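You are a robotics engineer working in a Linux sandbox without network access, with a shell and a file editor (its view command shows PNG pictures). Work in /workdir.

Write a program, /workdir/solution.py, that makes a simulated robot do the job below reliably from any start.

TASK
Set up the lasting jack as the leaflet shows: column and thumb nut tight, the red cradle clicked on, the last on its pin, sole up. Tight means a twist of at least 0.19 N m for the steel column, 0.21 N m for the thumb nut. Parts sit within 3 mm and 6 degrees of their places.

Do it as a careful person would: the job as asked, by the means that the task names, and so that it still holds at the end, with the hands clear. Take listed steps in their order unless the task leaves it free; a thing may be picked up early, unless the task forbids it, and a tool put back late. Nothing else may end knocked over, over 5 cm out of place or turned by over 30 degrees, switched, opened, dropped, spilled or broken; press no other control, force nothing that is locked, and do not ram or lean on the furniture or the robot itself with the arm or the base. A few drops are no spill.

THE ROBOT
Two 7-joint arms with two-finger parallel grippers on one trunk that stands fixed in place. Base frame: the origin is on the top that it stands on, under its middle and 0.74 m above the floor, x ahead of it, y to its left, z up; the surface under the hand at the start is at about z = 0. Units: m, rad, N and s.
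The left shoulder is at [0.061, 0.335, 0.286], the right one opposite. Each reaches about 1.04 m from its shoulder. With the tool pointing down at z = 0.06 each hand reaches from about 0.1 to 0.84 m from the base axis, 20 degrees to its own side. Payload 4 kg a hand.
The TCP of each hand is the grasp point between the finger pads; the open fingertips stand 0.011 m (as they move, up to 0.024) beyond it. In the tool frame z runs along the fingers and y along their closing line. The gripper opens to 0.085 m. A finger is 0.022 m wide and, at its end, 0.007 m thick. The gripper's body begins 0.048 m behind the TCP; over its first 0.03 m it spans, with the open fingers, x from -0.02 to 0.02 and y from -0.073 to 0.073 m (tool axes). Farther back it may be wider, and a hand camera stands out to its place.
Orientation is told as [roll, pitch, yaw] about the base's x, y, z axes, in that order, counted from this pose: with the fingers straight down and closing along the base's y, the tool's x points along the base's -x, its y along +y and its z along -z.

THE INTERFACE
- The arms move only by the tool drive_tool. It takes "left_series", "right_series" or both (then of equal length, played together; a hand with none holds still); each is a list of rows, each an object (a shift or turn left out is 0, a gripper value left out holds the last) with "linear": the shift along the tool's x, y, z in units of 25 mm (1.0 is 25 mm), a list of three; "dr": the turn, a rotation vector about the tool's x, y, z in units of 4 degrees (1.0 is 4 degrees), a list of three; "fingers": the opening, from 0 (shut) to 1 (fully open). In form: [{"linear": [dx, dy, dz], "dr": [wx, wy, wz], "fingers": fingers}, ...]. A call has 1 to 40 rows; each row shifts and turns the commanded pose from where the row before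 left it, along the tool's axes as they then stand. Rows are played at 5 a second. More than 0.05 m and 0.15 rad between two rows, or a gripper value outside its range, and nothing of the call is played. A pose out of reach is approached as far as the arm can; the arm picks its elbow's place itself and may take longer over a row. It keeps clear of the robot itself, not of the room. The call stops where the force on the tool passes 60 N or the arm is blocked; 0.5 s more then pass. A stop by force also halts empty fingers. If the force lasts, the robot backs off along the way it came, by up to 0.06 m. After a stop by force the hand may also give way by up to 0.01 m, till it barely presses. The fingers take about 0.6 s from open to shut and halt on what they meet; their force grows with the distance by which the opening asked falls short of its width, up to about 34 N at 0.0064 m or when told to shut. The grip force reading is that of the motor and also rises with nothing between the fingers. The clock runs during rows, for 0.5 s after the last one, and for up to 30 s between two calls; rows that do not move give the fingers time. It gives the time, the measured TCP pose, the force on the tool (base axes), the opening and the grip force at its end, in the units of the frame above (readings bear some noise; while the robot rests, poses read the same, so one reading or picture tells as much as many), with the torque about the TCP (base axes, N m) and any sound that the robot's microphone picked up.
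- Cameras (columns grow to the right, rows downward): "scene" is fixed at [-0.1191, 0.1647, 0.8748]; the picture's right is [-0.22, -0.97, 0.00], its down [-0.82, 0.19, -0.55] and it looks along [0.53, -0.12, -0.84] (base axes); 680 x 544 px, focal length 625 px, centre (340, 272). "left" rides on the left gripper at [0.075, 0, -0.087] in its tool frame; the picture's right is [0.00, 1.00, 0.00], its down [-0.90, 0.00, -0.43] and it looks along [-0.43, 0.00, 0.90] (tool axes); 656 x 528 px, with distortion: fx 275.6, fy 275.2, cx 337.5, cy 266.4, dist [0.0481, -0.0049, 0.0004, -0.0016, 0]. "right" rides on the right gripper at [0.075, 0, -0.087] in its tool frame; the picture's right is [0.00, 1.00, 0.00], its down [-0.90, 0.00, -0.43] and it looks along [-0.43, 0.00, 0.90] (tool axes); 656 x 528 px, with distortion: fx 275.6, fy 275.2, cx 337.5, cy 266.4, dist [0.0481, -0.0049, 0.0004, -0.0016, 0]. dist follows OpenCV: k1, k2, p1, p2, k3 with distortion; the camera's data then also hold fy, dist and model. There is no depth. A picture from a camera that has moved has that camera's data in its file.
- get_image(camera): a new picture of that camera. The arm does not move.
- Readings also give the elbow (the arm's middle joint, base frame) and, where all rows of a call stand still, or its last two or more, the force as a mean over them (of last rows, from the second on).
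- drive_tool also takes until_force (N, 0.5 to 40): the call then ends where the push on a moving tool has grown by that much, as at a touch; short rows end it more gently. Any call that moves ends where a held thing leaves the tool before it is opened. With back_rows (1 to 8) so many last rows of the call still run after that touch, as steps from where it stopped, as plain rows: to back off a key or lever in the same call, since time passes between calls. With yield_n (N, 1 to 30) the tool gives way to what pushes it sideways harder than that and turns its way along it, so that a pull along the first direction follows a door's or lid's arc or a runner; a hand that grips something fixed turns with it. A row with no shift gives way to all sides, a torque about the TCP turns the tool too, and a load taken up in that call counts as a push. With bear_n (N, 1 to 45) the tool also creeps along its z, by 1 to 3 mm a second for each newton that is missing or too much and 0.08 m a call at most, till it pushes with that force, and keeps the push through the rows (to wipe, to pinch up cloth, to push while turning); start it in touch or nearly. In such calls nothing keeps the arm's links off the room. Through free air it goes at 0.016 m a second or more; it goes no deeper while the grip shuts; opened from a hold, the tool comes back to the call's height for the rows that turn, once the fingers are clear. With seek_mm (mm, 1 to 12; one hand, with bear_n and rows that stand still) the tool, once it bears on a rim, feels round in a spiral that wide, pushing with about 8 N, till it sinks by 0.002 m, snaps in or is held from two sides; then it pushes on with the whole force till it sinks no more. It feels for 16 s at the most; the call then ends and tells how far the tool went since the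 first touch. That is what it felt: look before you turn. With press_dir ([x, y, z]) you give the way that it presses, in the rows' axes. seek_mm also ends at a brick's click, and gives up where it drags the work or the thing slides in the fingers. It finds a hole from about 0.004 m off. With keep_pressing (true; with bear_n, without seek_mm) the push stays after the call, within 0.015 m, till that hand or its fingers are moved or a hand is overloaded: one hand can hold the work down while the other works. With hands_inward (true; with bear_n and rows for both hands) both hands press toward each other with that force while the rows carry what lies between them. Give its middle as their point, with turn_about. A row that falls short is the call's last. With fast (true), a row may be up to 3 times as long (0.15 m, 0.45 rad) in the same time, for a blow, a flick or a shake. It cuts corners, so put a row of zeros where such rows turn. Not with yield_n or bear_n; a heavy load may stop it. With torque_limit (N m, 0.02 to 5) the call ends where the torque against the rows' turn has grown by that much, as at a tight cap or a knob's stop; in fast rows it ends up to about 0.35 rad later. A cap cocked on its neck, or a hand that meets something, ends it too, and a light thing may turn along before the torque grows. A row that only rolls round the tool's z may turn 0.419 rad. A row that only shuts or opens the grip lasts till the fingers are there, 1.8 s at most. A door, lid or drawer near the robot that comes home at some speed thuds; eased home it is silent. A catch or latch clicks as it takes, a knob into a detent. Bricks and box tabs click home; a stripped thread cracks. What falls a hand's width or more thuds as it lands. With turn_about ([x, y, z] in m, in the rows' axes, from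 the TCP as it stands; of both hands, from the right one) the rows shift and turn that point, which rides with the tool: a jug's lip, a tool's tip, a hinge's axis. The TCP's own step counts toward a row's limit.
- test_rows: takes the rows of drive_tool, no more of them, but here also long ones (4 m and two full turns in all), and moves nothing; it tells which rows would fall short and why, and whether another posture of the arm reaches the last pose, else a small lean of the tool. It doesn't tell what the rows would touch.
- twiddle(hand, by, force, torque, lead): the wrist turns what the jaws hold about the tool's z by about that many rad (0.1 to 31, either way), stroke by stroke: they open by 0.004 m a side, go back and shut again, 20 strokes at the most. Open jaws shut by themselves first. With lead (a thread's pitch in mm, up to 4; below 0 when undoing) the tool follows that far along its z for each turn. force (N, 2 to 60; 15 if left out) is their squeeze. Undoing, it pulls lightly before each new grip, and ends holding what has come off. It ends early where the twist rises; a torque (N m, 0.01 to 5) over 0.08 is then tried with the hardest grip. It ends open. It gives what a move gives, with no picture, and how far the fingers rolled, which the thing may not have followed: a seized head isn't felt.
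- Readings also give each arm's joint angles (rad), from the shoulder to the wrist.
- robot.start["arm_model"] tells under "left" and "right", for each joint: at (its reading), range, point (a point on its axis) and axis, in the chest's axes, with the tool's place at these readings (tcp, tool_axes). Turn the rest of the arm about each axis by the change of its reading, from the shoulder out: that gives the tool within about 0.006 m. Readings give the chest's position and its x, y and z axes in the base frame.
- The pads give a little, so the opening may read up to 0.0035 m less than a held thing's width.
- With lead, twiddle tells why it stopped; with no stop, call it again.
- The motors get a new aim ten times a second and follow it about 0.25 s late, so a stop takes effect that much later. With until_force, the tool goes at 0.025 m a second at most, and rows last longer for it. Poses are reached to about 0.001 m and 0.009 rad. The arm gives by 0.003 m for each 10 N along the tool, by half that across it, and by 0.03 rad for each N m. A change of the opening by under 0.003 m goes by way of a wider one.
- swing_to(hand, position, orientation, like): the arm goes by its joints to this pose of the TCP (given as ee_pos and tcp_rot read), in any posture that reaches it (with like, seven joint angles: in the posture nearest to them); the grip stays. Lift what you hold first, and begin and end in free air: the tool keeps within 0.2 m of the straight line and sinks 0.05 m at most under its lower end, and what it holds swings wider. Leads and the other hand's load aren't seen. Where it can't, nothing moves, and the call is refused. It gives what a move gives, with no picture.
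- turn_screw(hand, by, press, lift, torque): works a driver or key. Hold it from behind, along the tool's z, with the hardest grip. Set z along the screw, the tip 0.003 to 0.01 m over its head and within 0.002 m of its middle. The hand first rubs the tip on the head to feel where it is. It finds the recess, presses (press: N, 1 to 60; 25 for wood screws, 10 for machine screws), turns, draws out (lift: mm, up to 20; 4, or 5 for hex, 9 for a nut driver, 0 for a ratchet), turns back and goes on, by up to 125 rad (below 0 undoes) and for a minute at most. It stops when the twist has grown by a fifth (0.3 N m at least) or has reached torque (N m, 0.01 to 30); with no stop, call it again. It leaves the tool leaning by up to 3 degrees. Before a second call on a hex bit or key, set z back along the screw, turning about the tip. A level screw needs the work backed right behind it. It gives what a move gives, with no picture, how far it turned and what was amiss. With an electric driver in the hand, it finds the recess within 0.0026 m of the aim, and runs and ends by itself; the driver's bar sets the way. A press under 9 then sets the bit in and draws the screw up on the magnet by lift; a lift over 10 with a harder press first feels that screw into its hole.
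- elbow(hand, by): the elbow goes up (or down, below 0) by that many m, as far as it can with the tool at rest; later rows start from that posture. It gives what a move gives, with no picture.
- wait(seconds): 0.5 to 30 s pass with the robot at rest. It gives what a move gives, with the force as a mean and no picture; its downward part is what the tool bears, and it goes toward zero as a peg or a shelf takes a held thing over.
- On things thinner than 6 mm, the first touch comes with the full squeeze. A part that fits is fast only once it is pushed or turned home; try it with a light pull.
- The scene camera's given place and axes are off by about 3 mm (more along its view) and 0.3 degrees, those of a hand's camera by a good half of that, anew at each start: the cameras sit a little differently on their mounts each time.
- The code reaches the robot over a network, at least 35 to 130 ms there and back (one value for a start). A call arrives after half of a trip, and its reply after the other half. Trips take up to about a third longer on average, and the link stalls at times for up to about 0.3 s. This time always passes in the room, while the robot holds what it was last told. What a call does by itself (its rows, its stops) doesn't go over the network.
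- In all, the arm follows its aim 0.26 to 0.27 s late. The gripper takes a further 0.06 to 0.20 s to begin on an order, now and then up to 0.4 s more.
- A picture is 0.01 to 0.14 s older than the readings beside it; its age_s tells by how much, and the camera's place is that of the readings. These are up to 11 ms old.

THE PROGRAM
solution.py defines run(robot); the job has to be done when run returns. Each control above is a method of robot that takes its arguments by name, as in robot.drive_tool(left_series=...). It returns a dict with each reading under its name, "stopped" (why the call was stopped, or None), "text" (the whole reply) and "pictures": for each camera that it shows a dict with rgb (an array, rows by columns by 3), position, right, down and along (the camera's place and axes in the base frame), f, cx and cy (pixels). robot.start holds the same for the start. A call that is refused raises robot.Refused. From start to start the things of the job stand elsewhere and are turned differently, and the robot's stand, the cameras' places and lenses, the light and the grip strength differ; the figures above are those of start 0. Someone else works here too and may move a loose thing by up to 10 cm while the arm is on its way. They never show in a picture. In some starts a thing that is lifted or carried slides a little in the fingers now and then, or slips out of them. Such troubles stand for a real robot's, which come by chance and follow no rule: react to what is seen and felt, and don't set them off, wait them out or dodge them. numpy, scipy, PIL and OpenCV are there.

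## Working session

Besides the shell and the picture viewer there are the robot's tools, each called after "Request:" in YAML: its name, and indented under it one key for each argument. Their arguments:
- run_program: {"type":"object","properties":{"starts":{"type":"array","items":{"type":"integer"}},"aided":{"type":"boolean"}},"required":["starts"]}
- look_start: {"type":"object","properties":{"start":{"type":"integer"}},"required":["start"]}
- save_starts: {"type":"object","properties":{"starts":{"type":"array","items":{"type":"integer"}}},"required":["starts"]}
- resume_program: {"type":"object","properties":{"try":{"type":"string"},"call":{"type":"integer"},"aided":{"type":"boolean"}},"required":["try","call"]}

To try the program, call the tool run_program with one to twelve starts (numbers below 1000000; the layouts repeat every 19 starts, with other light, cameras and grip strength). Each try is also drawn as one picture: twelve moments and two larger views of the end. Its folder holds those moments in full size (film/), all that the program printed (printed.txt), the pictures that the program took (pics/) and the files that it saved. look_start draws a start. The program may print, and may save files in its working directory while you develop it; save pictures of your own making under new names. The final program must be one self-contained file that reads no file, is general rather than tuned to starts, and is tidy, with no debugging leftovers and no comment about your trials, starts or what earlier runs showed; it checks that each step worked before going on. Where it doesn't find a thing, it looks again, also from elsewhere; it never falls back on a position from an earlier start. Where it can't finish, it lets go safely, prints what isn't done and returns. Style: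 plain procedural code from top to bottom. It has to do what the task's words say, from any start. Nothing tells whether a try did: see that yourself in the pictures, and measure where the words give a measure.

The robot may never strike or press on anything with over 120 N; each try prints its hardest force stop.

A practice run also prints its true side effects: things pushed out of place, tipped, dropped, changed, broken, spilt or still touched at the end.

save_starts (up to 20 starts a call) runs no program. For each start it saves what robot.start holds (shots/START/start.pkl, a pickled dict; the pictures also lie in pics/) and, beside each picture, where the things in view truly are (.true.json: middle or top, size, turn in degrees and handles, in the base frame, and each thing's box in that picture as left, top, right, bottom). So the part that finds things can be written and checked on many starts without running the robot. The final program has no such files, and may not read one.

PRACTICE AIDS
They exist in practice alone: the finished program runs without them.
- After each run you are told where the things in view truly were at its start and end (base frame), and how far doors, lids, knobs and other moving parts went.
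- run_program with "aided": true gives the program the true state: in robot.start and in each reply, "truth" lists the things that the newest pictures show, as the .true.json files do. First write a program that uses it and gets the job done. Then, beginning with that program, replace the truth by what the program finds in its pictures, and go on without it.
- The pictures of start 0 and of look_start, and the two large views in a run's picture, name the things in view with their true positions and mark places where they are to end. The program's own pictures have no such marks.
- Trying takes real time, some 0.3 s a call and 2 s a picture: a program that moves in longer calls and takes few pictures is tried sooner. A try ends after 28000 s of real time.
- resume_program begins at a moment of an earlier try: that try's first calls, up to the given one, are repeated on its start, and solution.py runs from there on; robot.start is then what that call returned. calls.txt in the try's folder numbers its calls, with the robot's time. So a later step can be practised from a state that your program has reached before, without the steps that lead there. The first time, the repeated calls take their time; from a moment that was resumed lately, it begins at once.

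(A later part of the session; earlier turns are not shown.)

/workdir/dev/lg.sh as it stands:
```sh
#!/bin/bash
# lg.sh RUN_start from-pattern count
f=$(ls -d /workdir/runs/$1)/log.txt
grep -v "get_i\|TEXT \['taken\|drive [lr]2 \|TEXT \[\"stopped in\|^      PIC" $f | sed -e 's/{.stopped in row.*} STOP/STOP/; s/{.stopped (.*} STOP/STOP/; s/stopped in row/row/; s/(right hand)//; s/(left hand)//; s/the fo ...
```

```bash
cd /workdir; cat runs/030_start50/printed.txt | cut -c1-200 | head -40; dev/lg.sh 030_start50 "slipped" 90
```

```text
Setback: the nut slipped out of the fingers.
Setback: the fingers closed to 0 mm, which is not the nut.
Setback: the nut did not come free.
Setback: the nut did not come free.
Setback: the nut did not come free.
Setback: the nut did not come free.
Setback: the nut did not come free.
Setback: the nut did not come free.
Setback: the nut did not come free.
Setback: the nut did not come free.
Setback: the nut did not lie as expected.
Setback: no hand can take the nut as it lies.
Setback: the nut slipped out of the fingers.
Setback: no hand can take the nut as it lies.
Setback: no hand can take the nut as it lies.
Setback: no hand can take the nut as it lies.
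Not done: nut, cradle, last.
!! travel TROUBLE the nut slipped out of the fingers
!! fit TROUBLE the nut slipped out of the fingers
> free_hands  
   #217 470.2 drive r3 p[315.4 -67.8 85.5] r[0.1 0.0 -146.5] F[0.3,0.1,0.6] T[0.03,0.02,0.01] w29.8 g0   
   #218 472.6 drive r9 p[317.1 -66.4 201.9] r[0.1 0.0 -146.5] F[-0.1,0.8,-0.2] T[-0.02,-0.01,-0.03] w29.8 g0   
< free_hands  cpu 0.0
> fit =========== nut 
> search nut 
   #219 474.5 drive r3 p[317.0 -66.4 201.8] r[0.1 0.0 -146.5] F[0.3,0.1,-0.1] T[-0.03,0.0,0.02] w85.3 g0   
   #220 475.5 swing r p[301.5 -75.3 227.4] r[0.1 0.1 -149.9] F[-0.1,-0.3,-0.4] T[-0.01,0.02,0.01] w85.3 g0   
< find nut [320.9 -86.0 0.0] tilt 0.0 yaw 0.0 0.78 | err [-0.1 -0.0 0.0] true tilt 0 yaw -147.0 cpu 0.8
< on_its_way nut 0.00 off seat [0.0 0.0 0.0] | err [-31.3 98.5 35.0] true tilt 0 yaw -147.0 cpu 0.0
   #223 480.4 swing r p[304.5 -176.6 197.4] r[-25.8 -0.1 -179.7] F[-0.4,-0.3,0.0] T[0.02,0.01,-0.02] w85.3 g0   
< find nut [320.9 -86.0 -0.0] tilt 0.0 yaw 0.0 0.74 | err [-0.1 0.0 -0.0] true tilt 0 yaw -147.0 cpu 2.7
< on_its_way nut 0.00 off seat [0.0 0.0 0.0] | err [-31.3 98.5 35.0] true tilt 0 yaw -147.0 cpu 0.1
  fit nut 0.74 moved [0.0 0.0 -0.0] 0.0  | err [-0.1 0.1 -0.0] true tilt 0 yaw -147.0
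   #226 486.3 swing r p[338.2 -153.3 158.2] r[-25.4 -24.4 170.8] F[1.1,0.5,-0.1] T[-0.04,-0.04,-0.03] w85.3 g0   
   #227 488.1 swing r p[359.9 -138.1 106.0] r[-17.8 -49.1 158.3] F[0.6,-0.9,-0.7] T[-0.01,-0.03,0.0] w85.3 g0   
   #230 492.2 swing r p[320.8 -149.8 106.4] r[0.0 -51.6 90.0] F[0.9,0.0,-0.6] T[0.0,0.01,0.02] w85.3 g0   
< which_way_round nut [320.9 -85.5 0.0] tilt 0.0 yaw 0.0 0.71 | err [-0.1 0.5 0.0] true tilt 0 yaw -147.0 cpu 1.0
< examine nut [320.9 -85.5 0.0] tilt 0.0 yaw 0.0 0.73 | err [-0.1 0.5 0.0] true tilt 0 yaw -147.0 cpu 1.0
< search nut[320.9 -85.5 0.0] tilt 0.0 yaw 0.0 | err [-0.1 0.5 0.0] true tilt 0 yaw -147.0 cpu 5.0
< plan_for nut nut [] right w32 tilt 0 q [ 0.749  0.397  0.001  2.075 -0.     0.67   0.037] cpu 2.7
> pick_up right nut [320.9 -85.5 0.0] tilt 0.0 yaw 0.0 
   #233 499.5 swing r p[247.8 -140.5 87.1] r[-14.0 -28.8 165.6] F[-0.6,0.0,0.2] T[0.01,0.01,-0.02] w85.3 g0   
   #234 502.2 swing r p[321.3 -85.4 117.9] r[0.0 0.2 -135.1] F[0.2,-0.7,-0.6] T[0.01,0.0,0.03] w85.3 g0   
  fit nut 0.70 moved [0.4 -0.6 0.0] 0.0  | err [0.3 -0.0 0.0] true tilt 0 yaw -147.0
   #237 505.1 drive r3 p[321.1 -85.8 117.6] r[0.0 0.1 -135.2] F[0.5,0.2,-0.4] T[-0.05,-0.01,-0.01] w46.6 g0   
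   #238 508.6 drive r6 p[320.2 -84.7 64.8] r[0.0 0.0 -134.7] F[0.1,0.4,-0.2] T[0.02,-0.01,0.02] w46.6 g0 {'until_force': 6}  
   #239 510.0 drive r4 p[321.8 -86.4 62.8] r[0.0 0.0 -135.2] F[-0.1,-0.1,0.7] T[-0.02,0.0,0.02] w46.6 g0 {'until_force': 6}  
   #240 512.6 drive r5 p[322.5 -86.0 28.9] r[0.0 0.0 -135.2] F[0.5,-0.4,0.0] T[0.0,0.0,0.04] w46.6 g0 {'until_force': 6}  
   #241 514.0 drive r4 p[322.5 -86.1 26.8] r[0.0 0.0 -134.7] F[0.8,0.3,-0.4] T[-0.02,-0.01,0.02] w46.6 g0 {'until_force': 6}  
   #242 515.4 drive r4 p[320.3 -86.1 27.9] r[0.0 0.0 -135.2] F[-0.2,0.3,-0.5] T[-0.01,0.0,-0.01] w46.6 g0 {'until_force': 6}  
   #243 516.8 drive r4 p[320.8 -85.5 27.7] r[0.0 0.0 -134.7] F[0.0,0.1,-0.5] T[0.01,-0.02,-0.01] w46.6 g0 {'until_force': 6}  
   #244 518.2 drive r4 p[321.2 -86.9 28.1] r[0.0 0.0 -135.2] F[0.2,1.0,0.5] T[0.04,0.0,0.02] w46.6 g0 {'until_force': 6}  
   #245 519.9 drive r3 p[321.2 -87.0 28.0] r[0.0 0.0 -135.2] F[0.1,-1.2,0.1] T[0.01,0.04,0.01] w0.0 g22   
   #246 521.7 drive r3 p[321.2 -87.0 28.0] r[0.0 0.0 -135.2] F[0.6,-0.5,0.3] T[0.0,-0.02,0.01] w45.5 g0   
   #247 523.9 drive r8 p[322.6 -87.1 116.6] r[0.0 0.0 -135.2] F[0.7,-0.2,-0.2] T[-0.01,0.0,0.02] w45.5 g0   
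!! close_on TROUBLE the fingers closed to 0 mm,which is not the nut
< lose nut cpu 0.0
!! pick_up TROUBLE the fingers closed to 0 mm,which is not the nut
!! fit TROUBLE the fingers closed to 0 mm,which is not the nut
> free_hands  
   #248 525.1 drive r3 p[322.6 -87.1 116.6] r[0.0 0.0 -135.2] F[-0.2,-0.1,0.0] T[-0.02,0.02,-0.03] w45.5 g0   
   #249 527.3 drive r8 p[321.8 -85.6 200.0] r[0.0 0.0 -135.2] F[0.7,-0.3,-0.8] T[-0.03,0.02,0.01] w45.5 g0   
< free_hands  cpu 0.0
> fit =========== nut 
> search nut 
   #250 529.0 drive r3 p[321.8 -85.6 199.9] r[0.0 0.0 -135.2] F[-0.2,-0.2,0.7] T[-0.02,-0.02,0.02] w85.3 g0   
   #251 530.6 swing r p[307.1 -94.4 228.0] r[-0.1 0.3 -150.1] F[0.5,-0.6,-0.5] T[0.02,0.0,-0.04] w85.3 g0   
< find nut [309.6 -177.4 0.0] tilt 0.0 yaw -0.0 0.73 | err [-0.4 0.6 0.0] true tilt 0 yaw -148.0 cpu 0.8
< on_its_way nut 0.00 off seat [0.0 0.0 0.0] | err [-20.3 190.5 35.0] true tilt 0 yaw -148.0 cpu 0.1
   #254 535.7 swing r p[308.0 -206.1 202.7] r[-13.6 -0.8 -148.7] F[0.3,0.7,-0.2] T[0.0,0.02,-0.03] w85.3 g0   
   #255 538.5 swing r p[295.2 -274.4 193.8] r[-22.5 12.5 -152.4] F[0.0,-0.4,-0.2] T[-0.03,0.02,0.05] w85.3 g0   
< find nut [309.6 -177.3 0.0] tilt 0.0 yaw 0.0 0.70 | err [-0.4 0.7 0.0] true tilt 0 yaw -148.0 cpu 2.3
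< on_its_way nut 0.00 off seat [0.0 0.0 0.0] | err [-20.3 190.5 35.0] true tilt 0 yaw -148.0 cpu 0.1
  fit nut 0.69 moved [-0.1 -0.0 -0.0] 0.0  | err [-0.5 0.7 -0.0] true tilt 0 yaw -148.0
   #258 545.5 swing r p[329.1 -213.0 165.3] r[-25.2 -23.2 -141.6] F[0.1,-1.0,0.9] T[0.03,-0.04,-0.02] w85.3 g0   
   #259 548.3 swing r p[348.0 -126.0 105.8] r[18.3 -49.2 -158.4] F[0.0,-1.0,0.6] T[0.01,0.02,0.0] w85.3 g0   
   #262 551.0 swing r p[347.3 -126.6 186.6] r[18.2 -49.0 -158.4] F[0.1,0.9,0.2] T[0.03,0.0,0.02] w85.3 g0   
   #263 552.9 swing r p[337.8 -191.1 177.8] r[-3.0 -49.7 -175.9] F[-0.1,-0.5,-0.2] T[0.0,0.0,0.03] w85.3 g0   
   #264 554.8 swing r p[348.5 -229.4 185.9] r[-18.3 -49.2 158.5] F[-0.2,-0.6,-0.6] T[-0.01,0.01,-0.01] w85.3 g0   
   #265 556.1 swing r p[348.4 -229.1 105.3] r[-18.4 -49.4 158.6] F[0.0,-0.4,0.0] T[-0.03,-0.03,-0.04] w85.3 g0   
< which_way_round nut [309.0 -177.9 0.0] tilt 0.0 yaw 0.0 0.69 | err [-1.0 0.1 0.0] true tilt 0 yaw -148.0 cpu 1.2
< examine nut [309.0 -177.9 0.0] tilt 0.0 yaw 0.0 0.69 | err [-1.0 0.1 0.0] true tilt 0 yaw -148.0 cpu 1.5
< search nut[309.0 -177.9 0.0] tilt 0.0 yaw 0.0 | err [-1.0 0.1 0.0] true tilt 0 yaw -148.0 cpu 5.3
< plan_for nut nut [] left w32 tilt 0 q [ 1.112  0.775 -0.001  1.326  0.001  1.041 -0.327] cpu 1.7
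> pick_up left nut [309.0 -177.9 0.0] tilt 0.0 yaw 0.0 
   #268 561.9 swing r p[514.1 -292.9 318.4] r[-13.8 5.1 169.7] F[-1.1,0.6,-0.3] T[-0.04,0.0,0.01] w85.3 g0   
   #269 564.2 swing r p[466.9 -328.7 701.8] r[-0.2 59.6 180.0] F[0.3,-0.2,0.1] T[-0.03,0.02,0.0] w85.3 g0   
   #270 566.7 swing l p[541.5 29.9 432.3] r[5.4 29.5 158.7] F[-1.0,-0.1,0.3] T[0.03,0.01,-0.02] w85.1 g0   
   #271 568.9 swing l p[309.2 -178.0 117.3] r[-0.2 0.0 134.8] F[-0.1,1.1,0.8] T[-0.02,0.03,-0.03] w85.1 g0   
  fit nut 0.64 moved [0.6 0.8 -0.0] 0.0  | err [-0.4 0.9 0.0] true tilt 0 yaw -148.0
   #274 571.9 drive l3 p[309.5 -177.7 118.0] r[-0.1 0.1 134.9] F[0.6,0.0,0.1] T[0.01,-0.03,0.0] w46.4 g0   
   #275 575.3 drive l6 p[307.9 -177.6 62.6] r[-0.1 0.0 134.8] F[0.4,0.8,0.1] T[0.01,-0.02,0.01] w46.4 g0 {'until_force': 6}  
   #276 576.7 drive l4 p[309.9 -176.8 62.8] r[0.4 0.1 135.3] F[0.9,0.2,0.8] T[-0.01,0.0,0.0] w46.4 g0 {'until_force': 6}  
   #277 578.1 drive l4 p[309.9 -176.7 63.4] r[-0.1 -0.4 134.9] F[0.0,-0.2,0.0] T[-0.01,-0.03,-0.01] w46.4 g0 {'until_force': 6}  
   #278 580.8 drive l5 p[308.7 -177.6 28.0] r[-0.1 0.1 134.8] F[-0.4,0.0,0.6] T[0.01,-0.02,0.03] w46.4 g0 {'until_force': 6}  
   #279 582.2 drive l4 p[309.1 -177.0 28.2] r[-0.1 0.1 135.3] F[0.6,-1.1,0.5] T[0.01,0.0,0.01] w46.4 g0 {'until_force': 6}  
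   #280 583.8 drive l3 p[309.0 -177.0 28.0] r[-0.1 0.1 135.3] F[0.3,0.1,-0.4] T[0.0,-0.01,-0.02] w31.1 g27   
< close_on nut w 31.1 [309.6 -177.1 0.0] tilt 0.0 yaw 0.0 | err [-0.4 0.9 0.0] true tilt 1 yaw -148.0 cpu 0.0
   #281 586.6 drive l6 p[309.2 -176.5 67.4] r[-0.1 0.1 135.3] F[-0.4,0.5,-0.6] T[-0.02,-0.06,-0.02] w30.8 g27 {'until_force': 14}  
< pick_up nut missing [] cpu 0.5
   #282 589.2 swing l p[289.0 13.3 113.2] r[-0.1 0.1 135.3] F[0.1,0.2,-1.5] T[0.0,-0.02,-0.02] w30.8 g26   
> insert left [289.7 12.5 35.0] tilt 0.0 yaw 0.0 
> check_grasp left nut {'doubt': False}
  fit nut 0.62 moved [-0.1 0.5 -4.2] 4.1  | err [-0.4 1.0 -1.4] true tilt 2 yaw -150.0
< look_at_load 0 cpu 0.5
  fit nut 0.62 moved [-0.1 0.5 -4.2] 4.1  | err [-0.4 1.0 -1.4] true tilt 2 yaw -150.0
< check_grasp part moved in tool axes [0.0 0.0 0.0] [0.0 0.0 0.0] | err [-0.3 0.6 2.8] true tilt 2 yaw -150.0 -> [289.7 12.6 84.8] tilt 0.1 yaw -0.2 cpu 0.9
   #285 593.9 drive l5 p[291.0 12.5 76.8] r[-0.1 0.0 135.3] F[0.4,0.3,0.0] T[0.04,-0.04,-0.01] w30.8 g27 {'until_force': 6}  
```

```bash
cd /workdir; grep -n "did not come free" runs/030_start50/log.txt | head -30; grep -n -B22 -m1 "lift TROUBLE\|rise TROUBLE\|TROUBLE the nut did not come free" runs/030_start50/log.txt | grep -v "get_i\|TEXT \['taken\|drive [lr]2 " | cut -c1-260
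```

```text
511:!! insert TROUBLE the nut did not come free
512:!! fit TROUBLE the nut did not come free
537:!! pick_up TROUBLE the nut did not come free
538:!! fit TROUBLE the nut did not come free
568:!! pick_up TROUBLE the nut did not come free
569:!! fit TROUBLE the nut did not come free
611:!! insert TROUBLE the nut did not come free
612:!! fit TROUBLE the nut did not come free
641:!! pick_up TROUBLE the nut did not come free
642:!! fit TROUBLE the nut did not come free
669:!! pick_up TROUBLE the nut did not come free
670:!! fit TROUBLE the nut did not come free
699:!! pick_up TROUBLE the nut did not come free
700:!! fit TROUBLE the nut did not come free
729:!! pick_up TROUBLE the nut did not come free
730:!! fit TROUBLE the nut did not come free
489-   #282 589.2 swing l p[289.0 13.3 113.2] r[-0.1 0.1 135.3] F[0.1, 0.2, -1.5] T[0.0, -0.02, -0.02] w30.8 g26   
490-> insert left [289.7 12.5 35.0] tilt 0.0 yaw 0.0 
491-> check_grasp left nut {'doubt': False}
495-      PIC v040
496-  fit nut 0.62 moved [-0.1 0.5 -4.2] 4.1  | err [-0.4 1.0 -1.4] true tilt 2 yaw -150.0
497-< look_at_load 0 cpu 0.5
498-  fit nut 0.62 moved [-0.1 0.5 -4.2] 4.1  | err [-0.4 1.0 -1.4] true tilt 2 yaw -150.0
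499-< check_grasp part moved in tool axes [0.0 0.0 0.0] [0.0 0.0 0.0] | err [-0.3 0.6 2.8] true tilt 2 yaw -150.0 -> [289.7 12.6 84.8] tilt 0.1 yaw -0.2 cpu 0.9
500-   #285 593.9 drive l5 p[291.0 12.5 76.8] r[-0.1 0.0 135.3] F[0.4, 0.3, 0.0] T[0.04, -0.04, -0.01] w30.8 g27 {'until_force': 6}  
501-   #286 595.3 drive l4 p[288.9 13.1 76.4] r[0.4 0.1 134.8] F[-0.5, -0.7, -0.3] T[0.0, -0.01, -0.02] w30.8 g27 {'until_force': 6}  
502-   #287 596.7 drive l4 p[288.8 12.9 77.1] r[-0.1 0.1 135.3] F[0.3, 0.9, -0.4] T[0.01, 0.03, 0.01] w30.8 g27 {'until_force': 6}  
503-   #288 598.1 drive l4 p[288.7 13.0 77.7] r[-0.1 0.1 134.8] F[0.2, 0.4, -0.4] T[0.0, 0.03, 0.0] w30.8 g27 {'until_force': 6}  
504-   #289 599.5 drive l4 p[289.6 12.3 77.5] r[-0.1 0.0 134.8] F[0.1, 0.8, -1.1] T[-0.02, 0.02, -0.04] w30.8 g27 {'until_force': 6}  
505-   #290 600.8 drive l7 p[289.4 12.5 73.7] r[0.0 0.0 135.3] F[0.5, 0.1, -0.4] T[0.03, 0.06, -0.01] w30.8 g26 {'until_force': 4} {'stopped in row 3 (left hand)': "the force on the tool changed by as much as was asked; the commanded pose now lies on the row's
506-      TEXT ["stopped in row 3 (left hand): the force on the tool changed by as much as was asked; the commanded pose now lies on the row's line, as far along as the tool got"]
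507-   #291 601.9 drive l5 p[289.3 12.6 73.5] r[-0.1 0.5 135.3] F[0.1, 0.8, -0.7] T[-0.01, 0.01, -0.02] w30.8 g27 {'until_force': 14} {'stopped in row 1 (left hand)': "the force on the tool changed by as much as was asked; the commanded pose now lies on the ro
508-      TEXT ["stopped in row 1 (left hand): the force on the tool changed by as much as was asked; the commanded pose now lies on the row's line, as far along as the tool got"]
509-   #292 603.3 drive l3 p[289.3 12.5 73.5] r[-0.1 0.5 135.3] F[-0.8, 0.0, 0.8] T[0.0, -0.02, -0.01] w46.5 g0   
510-   #293 605.5 drive l8 p[289.5 12.9 163.6] r[-0.1 0.5 135.3] F[0.1, -0.5, 0.4] T[0.0, -0.04, 0.0] w46.5 g0   
511:!! insert TROUBLE the nut did not come free
```

```bash
cd /workdir; sed -n 513,612p runs/030_start50/log.txt | grep -v "get_i\|TEXT \['taken\|drive [lr]2 \|TEXT \[\"stopped in\|PIC" | sed -e 's/{.stopped in row/ROW/; s/the force on the tool changed by as much.*/FORCE/; s/, /,/g'| cut -c1-200
```

```text
> free_hands  
   #294 606.7 drive l3 p[289.4 12.9 163.6] r[-0.1 0.5 135.3] F[-0.2,0.8,0.4] T[0.03,-0.01,0.03] w46.5 g0   
   #295 608.4 drive l5 p[290.8 13.2 199.6] r[-0.1 0.5 135.3] F[0.2,-0.5,-0.3] T[-0.01,0.02,-0.01] w46.5 g0   
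< free_hands  cpu 0.0
> fit =========== nut 
< plan_for nut nut [] left w32 tilt 0 q [ 0.945  0.368  0.001  1.915  0.004  0.852 -2.   ] cpu 2.2
> pick_up left nut [289.8 12.2 45.5] tilt 0.4 yaw 0.3 
   #296 612.1 drive l3 p[290.8 13.2 199.6] r[-0.1 0.5 135.3] F[0.2,0.1,-0.7] T[0.0,-0.01,-0.02] w85.2 g0   
   #297 618.3 swing l p[289.1 12.4 163.3] r[0.5 0.1 -119.8] F[-0.2,0.1,0.4] T[0.01,-0.01,0.02] w85.2 g0   
  fit nut 0.63 moved [0.6 1.0 -0.0] 0.0  | err [0.3 1.2 3.5] true tilt 0 yaw -149.0
   #300 621.5 drive l3 p[289.1 12.4 163.4] r[0.5 0.1 -119.8] F[-0.4,-0.4,0.3] T[-0.03,0.0,0.01] w46.1 g0   
   #301 624.9 drive l6 p[290.2 13.9 108.8] r[0.5 0.1 -119.8] F[-0.3,-0.7,-0.3] T[0.02,-0.02,0.0] w46.1 g0 {'until_force': 6}  
   #302 627.5 drive l5 p[290.5 13.1 71.7] r[0.4 -0.1 -119.5] F[-0.5,0.8,0.3] T[-0.01,-0.02,0.0] w46.1 g0 {'until_force': 6}  
   #303 628.9 drive l4 p[290.3 13.1 73.9] r[0.4 -0.1 -119.5] F[-0.2,-0.3,-0.9] T[-0.01,0.0,-0.02] w46.1 g0 {'until_force': 6}  
   #304 630.3 drive l3 p[290.6 12.9 74.0] r[0.4 -0.1 -119.6] F[-0.4,0.9,-0.2] T[-0.01,0.03,0.0] w32.1 g26   
< close_on nut w 32.1 [290.4 13.1 45.5] tilt 0.4 yaw 0.3 | err [0.3 1.2 3.5] true tilt 0 yaw -149.0 cpu 0.0
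   #305 631.5 drive l5 p[290.6 13.0 73.6] r[0.4 -0.1 -119.6] F[0.6,-1.0,-0.1] T[0.04,0.04,-0.02] w32.1 g27 {'until_force': 14} ROW 1 (left hand)': "FORCE
   #306 632.9 drive l3 p[290.4 13.2 74.2] r[0.4 -0.1 -119.6] F[-1.0,-0.3,0.0] T[-0.02,-0.03,0.0] w46.5 g0   
   #307 635.1 drive l8 p[289.8 13.2 164.2] r[0.4 -0.1 -119.5] F[1.0,0.2,0.3] T[-0.04,-0.04,-0.01] w46.5 g0   
!! pick_up TROUBLE the nut did not come free
!! fit TROUBLE the nut did not come free
> free_hands  
   #308 636.4 drive l3 p[289.8 13.2 164.2] r[0.4 -0.1 -119.6] F[0.0,-0.3,0.6] T[0.0,-0.02,0.02] w46.5 g0   
   #309 638.0 drive l5 p[288.2 13.7 199.0] r[0.4 -0.1 -119.6] F[-0.6,0.3,0.3] T[0.0,0.0,0.0] w46.5 g0   
< free_hands  cpu 0.0
> fit =========== nut 
< plan_for nut nut [] left w32 tilt 0 q [ 0.942  0.369  0.001  1.915  0.004  0.851 -2.782] cpu 2.4
> pick_up left nut [290.8 13.0 45.1] tilt 0.4 yaw 0.4 
   #310 642.0 drive l3 p[288.0 13.7 200.3] r[0.4 -0.1 -119.5] F[0.6,-0.1,0.0] T[0.01,-0.03,0.01] w85.3 g0   
   #311 645.1 swing l p[289.7 13.0 162.3] r[0.4 0.0 -74.6] F[0.5,-0.1,-0.1] T[0.01,-0.02,0.01] w85.3 g0   
  fit nut 0.65 moved [-1.4 0.0 -0.0] 0.0  | err [-0.6 1.1 3.1] true tilt 0 yaw -149.0
   #314 648.0 drive l3 p[289.8 13.1 162.4] r[0.4 0.0 -74.6] F[-0.7,-0.8,0.3] T[0.0,-0.01,0.02] w46.5 g0   
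   #315 651.4 drive l6 p[292.0 13.6 108.8] r[0.2 -0.6 -74.6] F[-0.3,1.2,0.1] T[0.02,-0.01,0.02] w45.8 g0 {'until_force': 6}  
   #316 652.8 drive l4 p[287.7 14.0 107.9] r[0.6 -0.3 -74.6] F[-0.9,0.1,0.2] T[0.02,0.0,0.04] w46.2 g0 {'until_force': 6}  
   #317 654.2 drive l4 p[288.7 13.3 107.6] r[-0.1 -0.2 -74.6] F[-0.1,-0.1,-0.2] T[0.0,-0.01,-0.02] w46.2 g0 {'until_force': 6}  
   #318 656.8 drive l5 p[291.6 12.0 74.3] r[0.6 -0.3 -74.6] F[-0.2,0.5,0.5] T[-0.01,0.02,-0.02] w46.0 g0 {'until_force': 6}  
   #319 658.2 drive l4 p[287.8 12.8 72.4] r[-0.1 -0.1 -74.6] F[-0.7,-0.8,-0.1] T[0.04,-0.01,-0.03] w46.3 g0 {'until_force': 6}  
   #320 659.6 drive l4 p[289.0 12.9 72.1] r[0.6 -0.3 -75.1] F[0.0,-0.2,-0.5] T[0.0,0.0,0.04] w46.3 g0 {'until_force': 6}  
   #321 661.1 drive l4 p[289.4 13.6 74.1] r[0.1 -0.5 -74.6] F[0.5,0.1,0.6] T[0.01,-0.03,-0.02] w46.3 g0 {'until_force': 6}  
   #322 662.5 drive l4 p[288.9 12.8 73.0] r[0.3 0.2 -74.5] F[-0.6,0.7,-0.8] T[-0.02,0.01,0.0] w46.3 g0 {'until_force': 6}  
   #323 664.1 drive l3 p[289.6 13.0 73.2] r[0.4 0.1 -74.5] F[2.3,-0.1,0.1] T[0.0,0.03,0.03] w30.9 g27   
< close_on nut w 30.9 [289.5 13.0 45.1] tilt 0.4 yaw 0.4 | err [-0.6 1.1 3.1] true tilt 0 yaw -149.0 cpu 0.0
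   #324 665.3 drive l5 p[289.7 12.8 73.1] r[0.3 0.2 -74.6] F[0.5,-1.4,0.8] T[-0.03,0.05,-0.02] w30.9 g26 {'until_force': 14} ROW 1 (left hand)': "FORCE
   #325 666.7 drive l3 p[288.4 12.5 72.9] r[0.3 0.1 -74.6] F[-0.4,-0.5,0.7] T[0.02,0.0,-0.01] w46.5 g0   
   #326 668.9 drive l8 p[286.6 12.8 162.3] r[0.3 0.2 -74.6] F[-0.4,0.4,-0.3] T[-0.06,-0.03,0.03] w46.5 g0   
!! pick_up TROUBLE the nut did not come free
!! fit TROUBLE the nut did not come free
> free_hands  
   #327 670.1 drive l3 p[286.5 12.8 162.3] r[0.3 0.2 -74.6] F[-0.1,0.3,0.2] T[0.01,0.03,0.02] w46.5 g0   
   #328 671.8 drive l5 p[288.4 13.3 201.4] r[0.3 0.2 -74.6] F[0.1,-0.1,-0.7] T[-0.01,0.03,-0.02] w46.5 g0   
< free_hands  cpu 0.0
> fit =========== nut 
< plan_for nut nut [] left w32 tilt 0 q [ 0.945  0.369  0.001  1.915  0.004  0.852 -2.786] cpu 2.1
> pick_up left nut [289.8 12.9 45.0] tilt 0.4 yaw 0.4 
   #329 675.9 drive l3 p[288.4 13.3 201.4] r[0.3 0.2 -74.6] F[-0.6,0.1,0.5] T[0.0,0.05,0.0] w85.1 g0   
   #330 677.1 swing l p[289.1 13.4 162.7] r[0.5 -0.1 -74.6] F[1.1,0.6,0.1] T[-0.01,0.04,0.01] w85.1 g0   
  fit nut 0.65 moved [-0.1 0.2 0.0] 0.0  | err [-0.4 1.2 3.0] true tilt 0 yaw -149.0
   #333 680.0 drive l3 p[289.2 13.2 162.7] r[0.5 -0.2 -74.6] F[-0.7,-0.2,0.5] T[0.02,0.0,-0.03] w46.5 g0   
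   #334 683.4 drive l6 p[289.0 14.9 109.1] r[0.1 -0.4 -74.6] F[0.0,0.2,0.4] T[0.01,-0.01,-0.04] w46.5 g0 {'until_force': 6}  
   #335 684.8 drive l4 p[289.2 12.4 107.5] r[0.5 -0.1 -74.7] F[0.7,1.2,1.2] T[0.0,-0.02,-0.05] w46.5 g0 {'until_force': 6}  
   #336 687.4 drive l5 p[289.2 12.8 72.3] r[-0.2 0.0 -74.7] F[-0.5,-0.3,-0.3] T[0.01,-0.01,0.0] w46.5 g0 {'until_force': 6}  
   #337 688.8 drive l4 p[290.3 12.6 73.2] r[0.5 -0.1 -74.2] F[-0.4,0.4,0.6] T[0.0,0.0,0.03] w46.5 g0 {'until_force': 6}  
   #338 690.2 drive l4 p[289.8 13.5 72.3] r[0.5 -0.1 -74.7] F[-0.1,0.3,0.5] T[-0.01,-0.04,-0.01] w46.5 g0 {'until_force': 6}  
   #339 692.6 drive l3 p[289.7 13.4 72.2] r[0.1 -0.4 -74.7] F[-0.2,-0.3,-0.7] T[-0.02,0.0,-0.01] w30.8 g27   
< close_on nut w 30.8 [289.7 13.1 45.0] tilt 0.4 yaw 0.4 | err [-0.4 1.2 3.0] true tilt 0 yaw -149.0 cpu 0.0
   #340 696.3 drive l5 p[288.9 13.5 112.0] r[0.1 -0.4 -74.7] F[-0.7,0.0,-1.1] T[0.01,0.0,-0.01] w30.8 g27 {'until_force': 14}  
< pick_up nut missing [] cpu 0.3
   #341 698.8 swing l p[289.3 12.4 111.9] r[0.2 -0.1 -45.2] F[-0.4,-0.1,-1.6] T[-0.01,0.0,0.0] w30.8 g27   
> insert left [289.7 12.5 35.0] tilt 0.0 yaw 30.0 
> check_grasp left nut {'doubt': False}
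  fit nut 0.69 moved [0.9 -1.2 -3.3] 3.0  | err [0.3 -0.8 -0.5] true tilt 0 yaw -120.0
< check_grasp part moved in tool axes [0.0 0.0 0.0] [0.0 0.0 0.0] | err [-0.6 0.4 2.8] true tilt 0 yaw -120.0 -> [289.4 12.4 84.8] tilt 0.2 yaw 29.8 cpu 0.2
   #344 702.7 drive l5 p[290.3 11.5 76.3] r[-0.2 -0.4 -44.7] F[-0.1,0.6,0.5] T[0.02,0.02,0.01] w30.8 g27 {'until_force': 6}  
   #345 704.1 drive l4 p[289.5 12.4 75.9] r[-0.2 -0.4 -44.7] F[0.3,-0.9,0.1] T[0.02,-0.02,0.04] w30.8 g27 {'until_force': 6}  
   #346 705.5 drive l7 p[289.3 12.7 72.2] r[0.3 0.0 -45.3] F[-0.7,-1.0,0.0] T[-0.03,-0.02,-0.03] w30.8 g27 {'until_force': 4} ROW 4 (left hand)': "FORCE
   #347 706.6 drive l5 p[289.2 12.7 72.0] r[0.4 0.2 -45.3] F[-0.1,-0.1,-1.0] T[0.04,0.0,-0.01] w30.8 g27 {'until_force': 14} ROW 1 (left hand)': "FORCE
   #348 708.0 drive l3 p[289.6 13.8 72.0] r[0.3 0.2 -45.2] F[0.0,0.0,0.2] T[-0.02,-0.03,0.03] w46.6 g0   
   #349 710.2 drive l8 p[288.2 12.3 162.4] r[0.3 0.2 -45.3] F[0.0,0.0,-0.3] T[-0.01,-0.01,0.0] w46.6 g0   
!! insert TROUBLE the nut did not come free
!! fit TROUBLE the nut did not come free
```

```bash
cd /workdir; ls runs/030_start50 | head -20; sed -n 288,296p runs/030_start50/calls.txt | cut -c1-400; cat dev/tail.py
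```

```text
calls.txt
film
film.png
log.txt
pics
printed.txt
solution.py
start.pkl
v000.pkl
v001.pkl
v002.pkl
v003.pkl
v004.pkl
v005.pkl
v006.pkl
v007.pkl
v008.pkl
v009.pkl
v010.pkl
v011.pkl
288 598.1 s drive_tool
289 599.5 s drive_tool
290 600.8 s drive_tool
291 601.9 s drive_tool
292 603.3 s drive_tool
293 605.5 s drive_tool
294 606.7 s drive_tool
295 608.4 s drive_tool
296 612.1 s drive_tool


# ================================================================ DEV LOGGING
import pickle as _pk, time as _tm, traceback as _tb, copy as _cp
_F = open('log.txt', 'w'); _N = [0, 0]; _TRUE = {}
_NAMES = {'brass pin':'pin','toe slide':'slide','black spacer':'spacer','green last':'last','steel column':'column','thumb nut':'nut','toe cradle':'cradle','pin holder':'holder','leaflet':'leaflet'}
np.set_printoptions(precision=3, suppress=True, linewidth=220)
def _log(*a):
    _F.write(' '.join(str(x) for x in a) + '\n'); _F.flush()
def _mm(v): return '[' + ' '.join('%.1f' % (x * 1000) for x in v) + ']'
def _dg(v): return '[' + ' '.join('%.1f' % np.degrees(x) for x in v) + ']'
def _P(T): return 'None' if T is None else _mm(T[:3, 3]) + ' tilt %.1f yaw %.1f' % (np.degrees(np.arccos(np.clip(T[2, 2], -1, 1))), np.degrees(np.arctan2(T[1, 0], T[0, 0])))
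def _vs(name, T):
    t = _TRUE.get(name)
    if t is None or T is None: return ''
    V = MODEL[name]['vertices']; c = apply(T, (V.max(0) + V.min(0)) / 2)
    return ' | err ' + _mm(c - t['centre']) + ' true tilt %s yaw %s' % (t.get('tilt'), t.get('yaw'))
_call0 = call
def call(control, **k):
    try: r = _call0(control, **k)
    except Trouble as e:
        _N[1] += 0; _log('   REFUSED', control, e); raise
    _N[1] += 1
    h = k.get('hand') or k.get('camera') or ('left' if 'left_series' in k else 'right')
    if r.get('truth'):
        tr = r['truth']; tr = tr['things'] if isinstance(tr, dict) else tr
        for t in tr: _TRUE[_NAMES.get(t['name'], t['name'])] = t
    o = {a: b for a, b in k.items() if a not in ('left_series', 'right_series', 'hand', 'camera', 'position', 'orientation', 'like')}
    s = '   #%d %.1f %s %s%s' % (_N[1], READ['clock'], control[:5], h[0], len(k.get(h + '_series', ())) or '')
    if h in HANDS and control != 'get_image':
        s += ' p%s r%s F%s T%s w%.1f g%.0f' % (_mm(r[h + '_ee_pos']), _dg(r[h + '_tcp_rot']), r[h + '_contact_force'], r[h + '_ft_torque'], r[h + '_grip_width'] * 1000, r[h + '_grip_force'])
    extra = {a: b for a, b in r.items() if not a.startswith(('left', 'right', 'chest')) and a not in ('clock', 'stopped', 'text', 'pictures', 'truth')}
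    _log(s, o or '', extra or '', ('STOP ' + str(r['stopped'])[:110]) if r['stopped'] else '')
    if 'seek_mm' in k or 'bear_n' in k or extra: _log('      TEXT', [l for l in r['text'].split('\n') if not l.startswith(('left', 'right', 'chest', 'clock'))][:4])
    if control == 'get_image':
        p = r['pictures'][k['camera']]
        _pk.dump({**p, 'rgb': cv2.imencode('.png', p['rgb'])[1], 'cam': k['camera'], 'read': {a: b for a, b in READ.items() if a.startswith(('left', 'right'))}, 'truth': r.get('truth'), 'call': _N[1],
                  'state': _cp.deepcopy(dict(MOUNT=MOUNT, ROOM=ROOM, WHERE=WHERE, HELD=HELD, MISSING=MISSING, DONE=DONE))}, open('v%03d.pkl' % _N[0], 'wb'))
        _log('      PIC v%03d' % _N[0]); _N[0] += 1
    return r
def _wrap(name, after=None, before=None):
    if name not in globals(): return
    f = globals()[name]
    def safe(fn, *a):
        try: return fn(*a)
        except Exception as e: return 'LOGERR %r' % e
    def g(*a, **k):
        if before: _log('>', name, safe(before, *a), k or '')
        t0 = _tm.process_time()
        try: r = f(*a, **k)
        except Trouble as e:
            if before or not getattr(e, 'seen', 0): _log('!!', name, 'TROUBLE', e)
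            e.seen = 1; raise
        if after: _log('<', name, safe(after, r, *a), 'cpu %.1f' % (_tm.process_time() - t0))
        return r
    globals()[name] = g
def _plan(r, name, *a):
    if 'nudge' in r: return 'NUDGE %s %s -> %s' % (r['hand'], _P(r['nudge'][0]), _P(r['nudge'][1]))
    return name + ' ' + ('None' if r is None else '%s %s %s w%.0f tilt %.0f q %s' % (r['grip']['name'], [k for k in r if k in ('takes', 'rest', 'useful')], r['hand'], r['grip']['width'] * 1000, np.degrees(np.arccos(np.clip(-(WHERE.get(name, np.eye(4)) @ r['grip']['grasp'])[2, 2], -1, 1))), r['q']))
_wrap('find', lambda r, n, *a: '%s %s %.2f%s' % (n, _P(r[0]), r[1], _vs(n, r[0])))
_wrap('calibrate', lambda r, p: _P(WHERE['plate']) + ' agr %.2f ' % agreement('plate', WHERE['plate'], p[-6:]) + ' '.join(c + _mm(M[:3, 3]) + _dg(turn_between(np.eye(4), M)) for c, M in MOUNT.items()))
_wrap('map_bench', lambda r, p: '%s leaflet %s' % (ROOM['bench'].ravel(), _P(WHERE.get('leaflet'))))
_wrap('plan_for', _plan)
_G0 = {}
def _g0(h, *a): _G0[h] = HELD[h]['grasp']; return h + ' ' + HELD[h]['name']
def _ab(h): return 'off seat %s' % _mm(off_seat(HELD[h]['name'], held_pose(h))) if h in HELD else ''
_wrap('check_grasp', lambda r, h, *a: 'part moved in tool axes %s %s%s -> %s' % (_mm(apply(inverse(HELD[h]['grasp']), MODEL[HELD[h]['name']]['centre']) - apply(inverse(_G0[h]), MODEL[HELD[h]['name']]['centre'])), _dg(turn_between(_G0[h], HELD[h]['grasp'])), _vs(HELD[h]['name'], held_pose(h)), _P(held_pose(h))), _g0)
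_wrap('close_on', lambda r, h, g, T: '%s w %.1f %s%s' % (g['name'], opening(h) * 1000, _P(T), _vs(g['name'], T)))
_wrap('pick_up', lambda r, h, g, q: '%s missing %s' % (g['name'], list(MISSING)), lambda h, g, q: '%s %s %s' % (h, g['name'], _P(WHERE[g['name']])))
_wrap('search', lambda r, n: n + _P(WHERE.get(n)) + _vs(n, WHERE.get(n)), lambda n: n)
_wrap('insert', lambda r, h, t: _ab(h), lambda h, t: h + ' ' + _P(t))
_wrap('screw_down', lambda r, h, *a: '%s %s' % (r, _ab(h)), lambda h, t, s: '%.2f' % s)
_wrap('press_home', lambda r, h, *a: '%s %s' % (r, _ab(h)))
_wrap('on_its_way', lambda r, n, *a: '%s %.2f off seat %s%s' % (n, r[1], _mm(off_seat(n, r[0])), _vs(n, r[0])))
_wrap('look_at_load', lambda r, h: len(r))
_wrap('lose', lambda r, n: n)
_bf0 = best_fit
def best_fit(name, T, pictures, *a, **k):
    r = _bf0(name, T, pictures, *a, **k)
    import sys
    if sys._getframe(1).f_code.co_name in ('pick_up', 'check_grasp', 'examine'): _log('  fit', name, '%.2f moved' % r[1], _mm(centre(name, r[0]) - centre(name, T)), '%.1f' % np.degrees(apart(T, r[0])), _vs(name, r[0]))
    return r
_wrap('fitting', None); _wrap('travel', None); _wrap('go_in', None)
_wrap('put_down', lambda r, *a: '', lambda h, *a: h)
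_wrap('pass_over', lambda r, *a: '', lambda h, *a: h)
_wrap('take_in_place', lambda r, *a: '', lambda h, *a: h)
_wrap('free_hands', lambda r, *a: '', lambda *a: '')
_wrap('fit', lambda r, n: n, lambda n: '=========== ' + n)
_run0 = run
def run(robot):
    _pk.dump({k: v for k, v in robot.start.items() if k != 'pictures'}, open('start.pkl', 'wb'))
    try: _run0(robot)
    except Exception:
        _log(_tb.format_exc()); print(_tb.format_exc()[-400:])
    _log('END', READ['clock'], 'cpu', _tm.process_time())
_wrap('which_way_round', lambda r, n, *a: '%s %s %.2f%s' % (n, _P(r[0]), r[1], _vs(n, r[0])))
_wrap('confirm', lambda r, n, *a: n); _wrap('meet', None)
_fit0 = fit
def fit(name):
    try: return _fit0(name)
    except ValueError:
        _log(_tb.format_exc()); raise
_wrap('examine', lambda r, n, *a: '%s %s %.2f%s' % (n, _P(r[0]), r[1], _vs(n, r[0]))); _wrap('look_at_unseen', lambda r, p: len(r))
```

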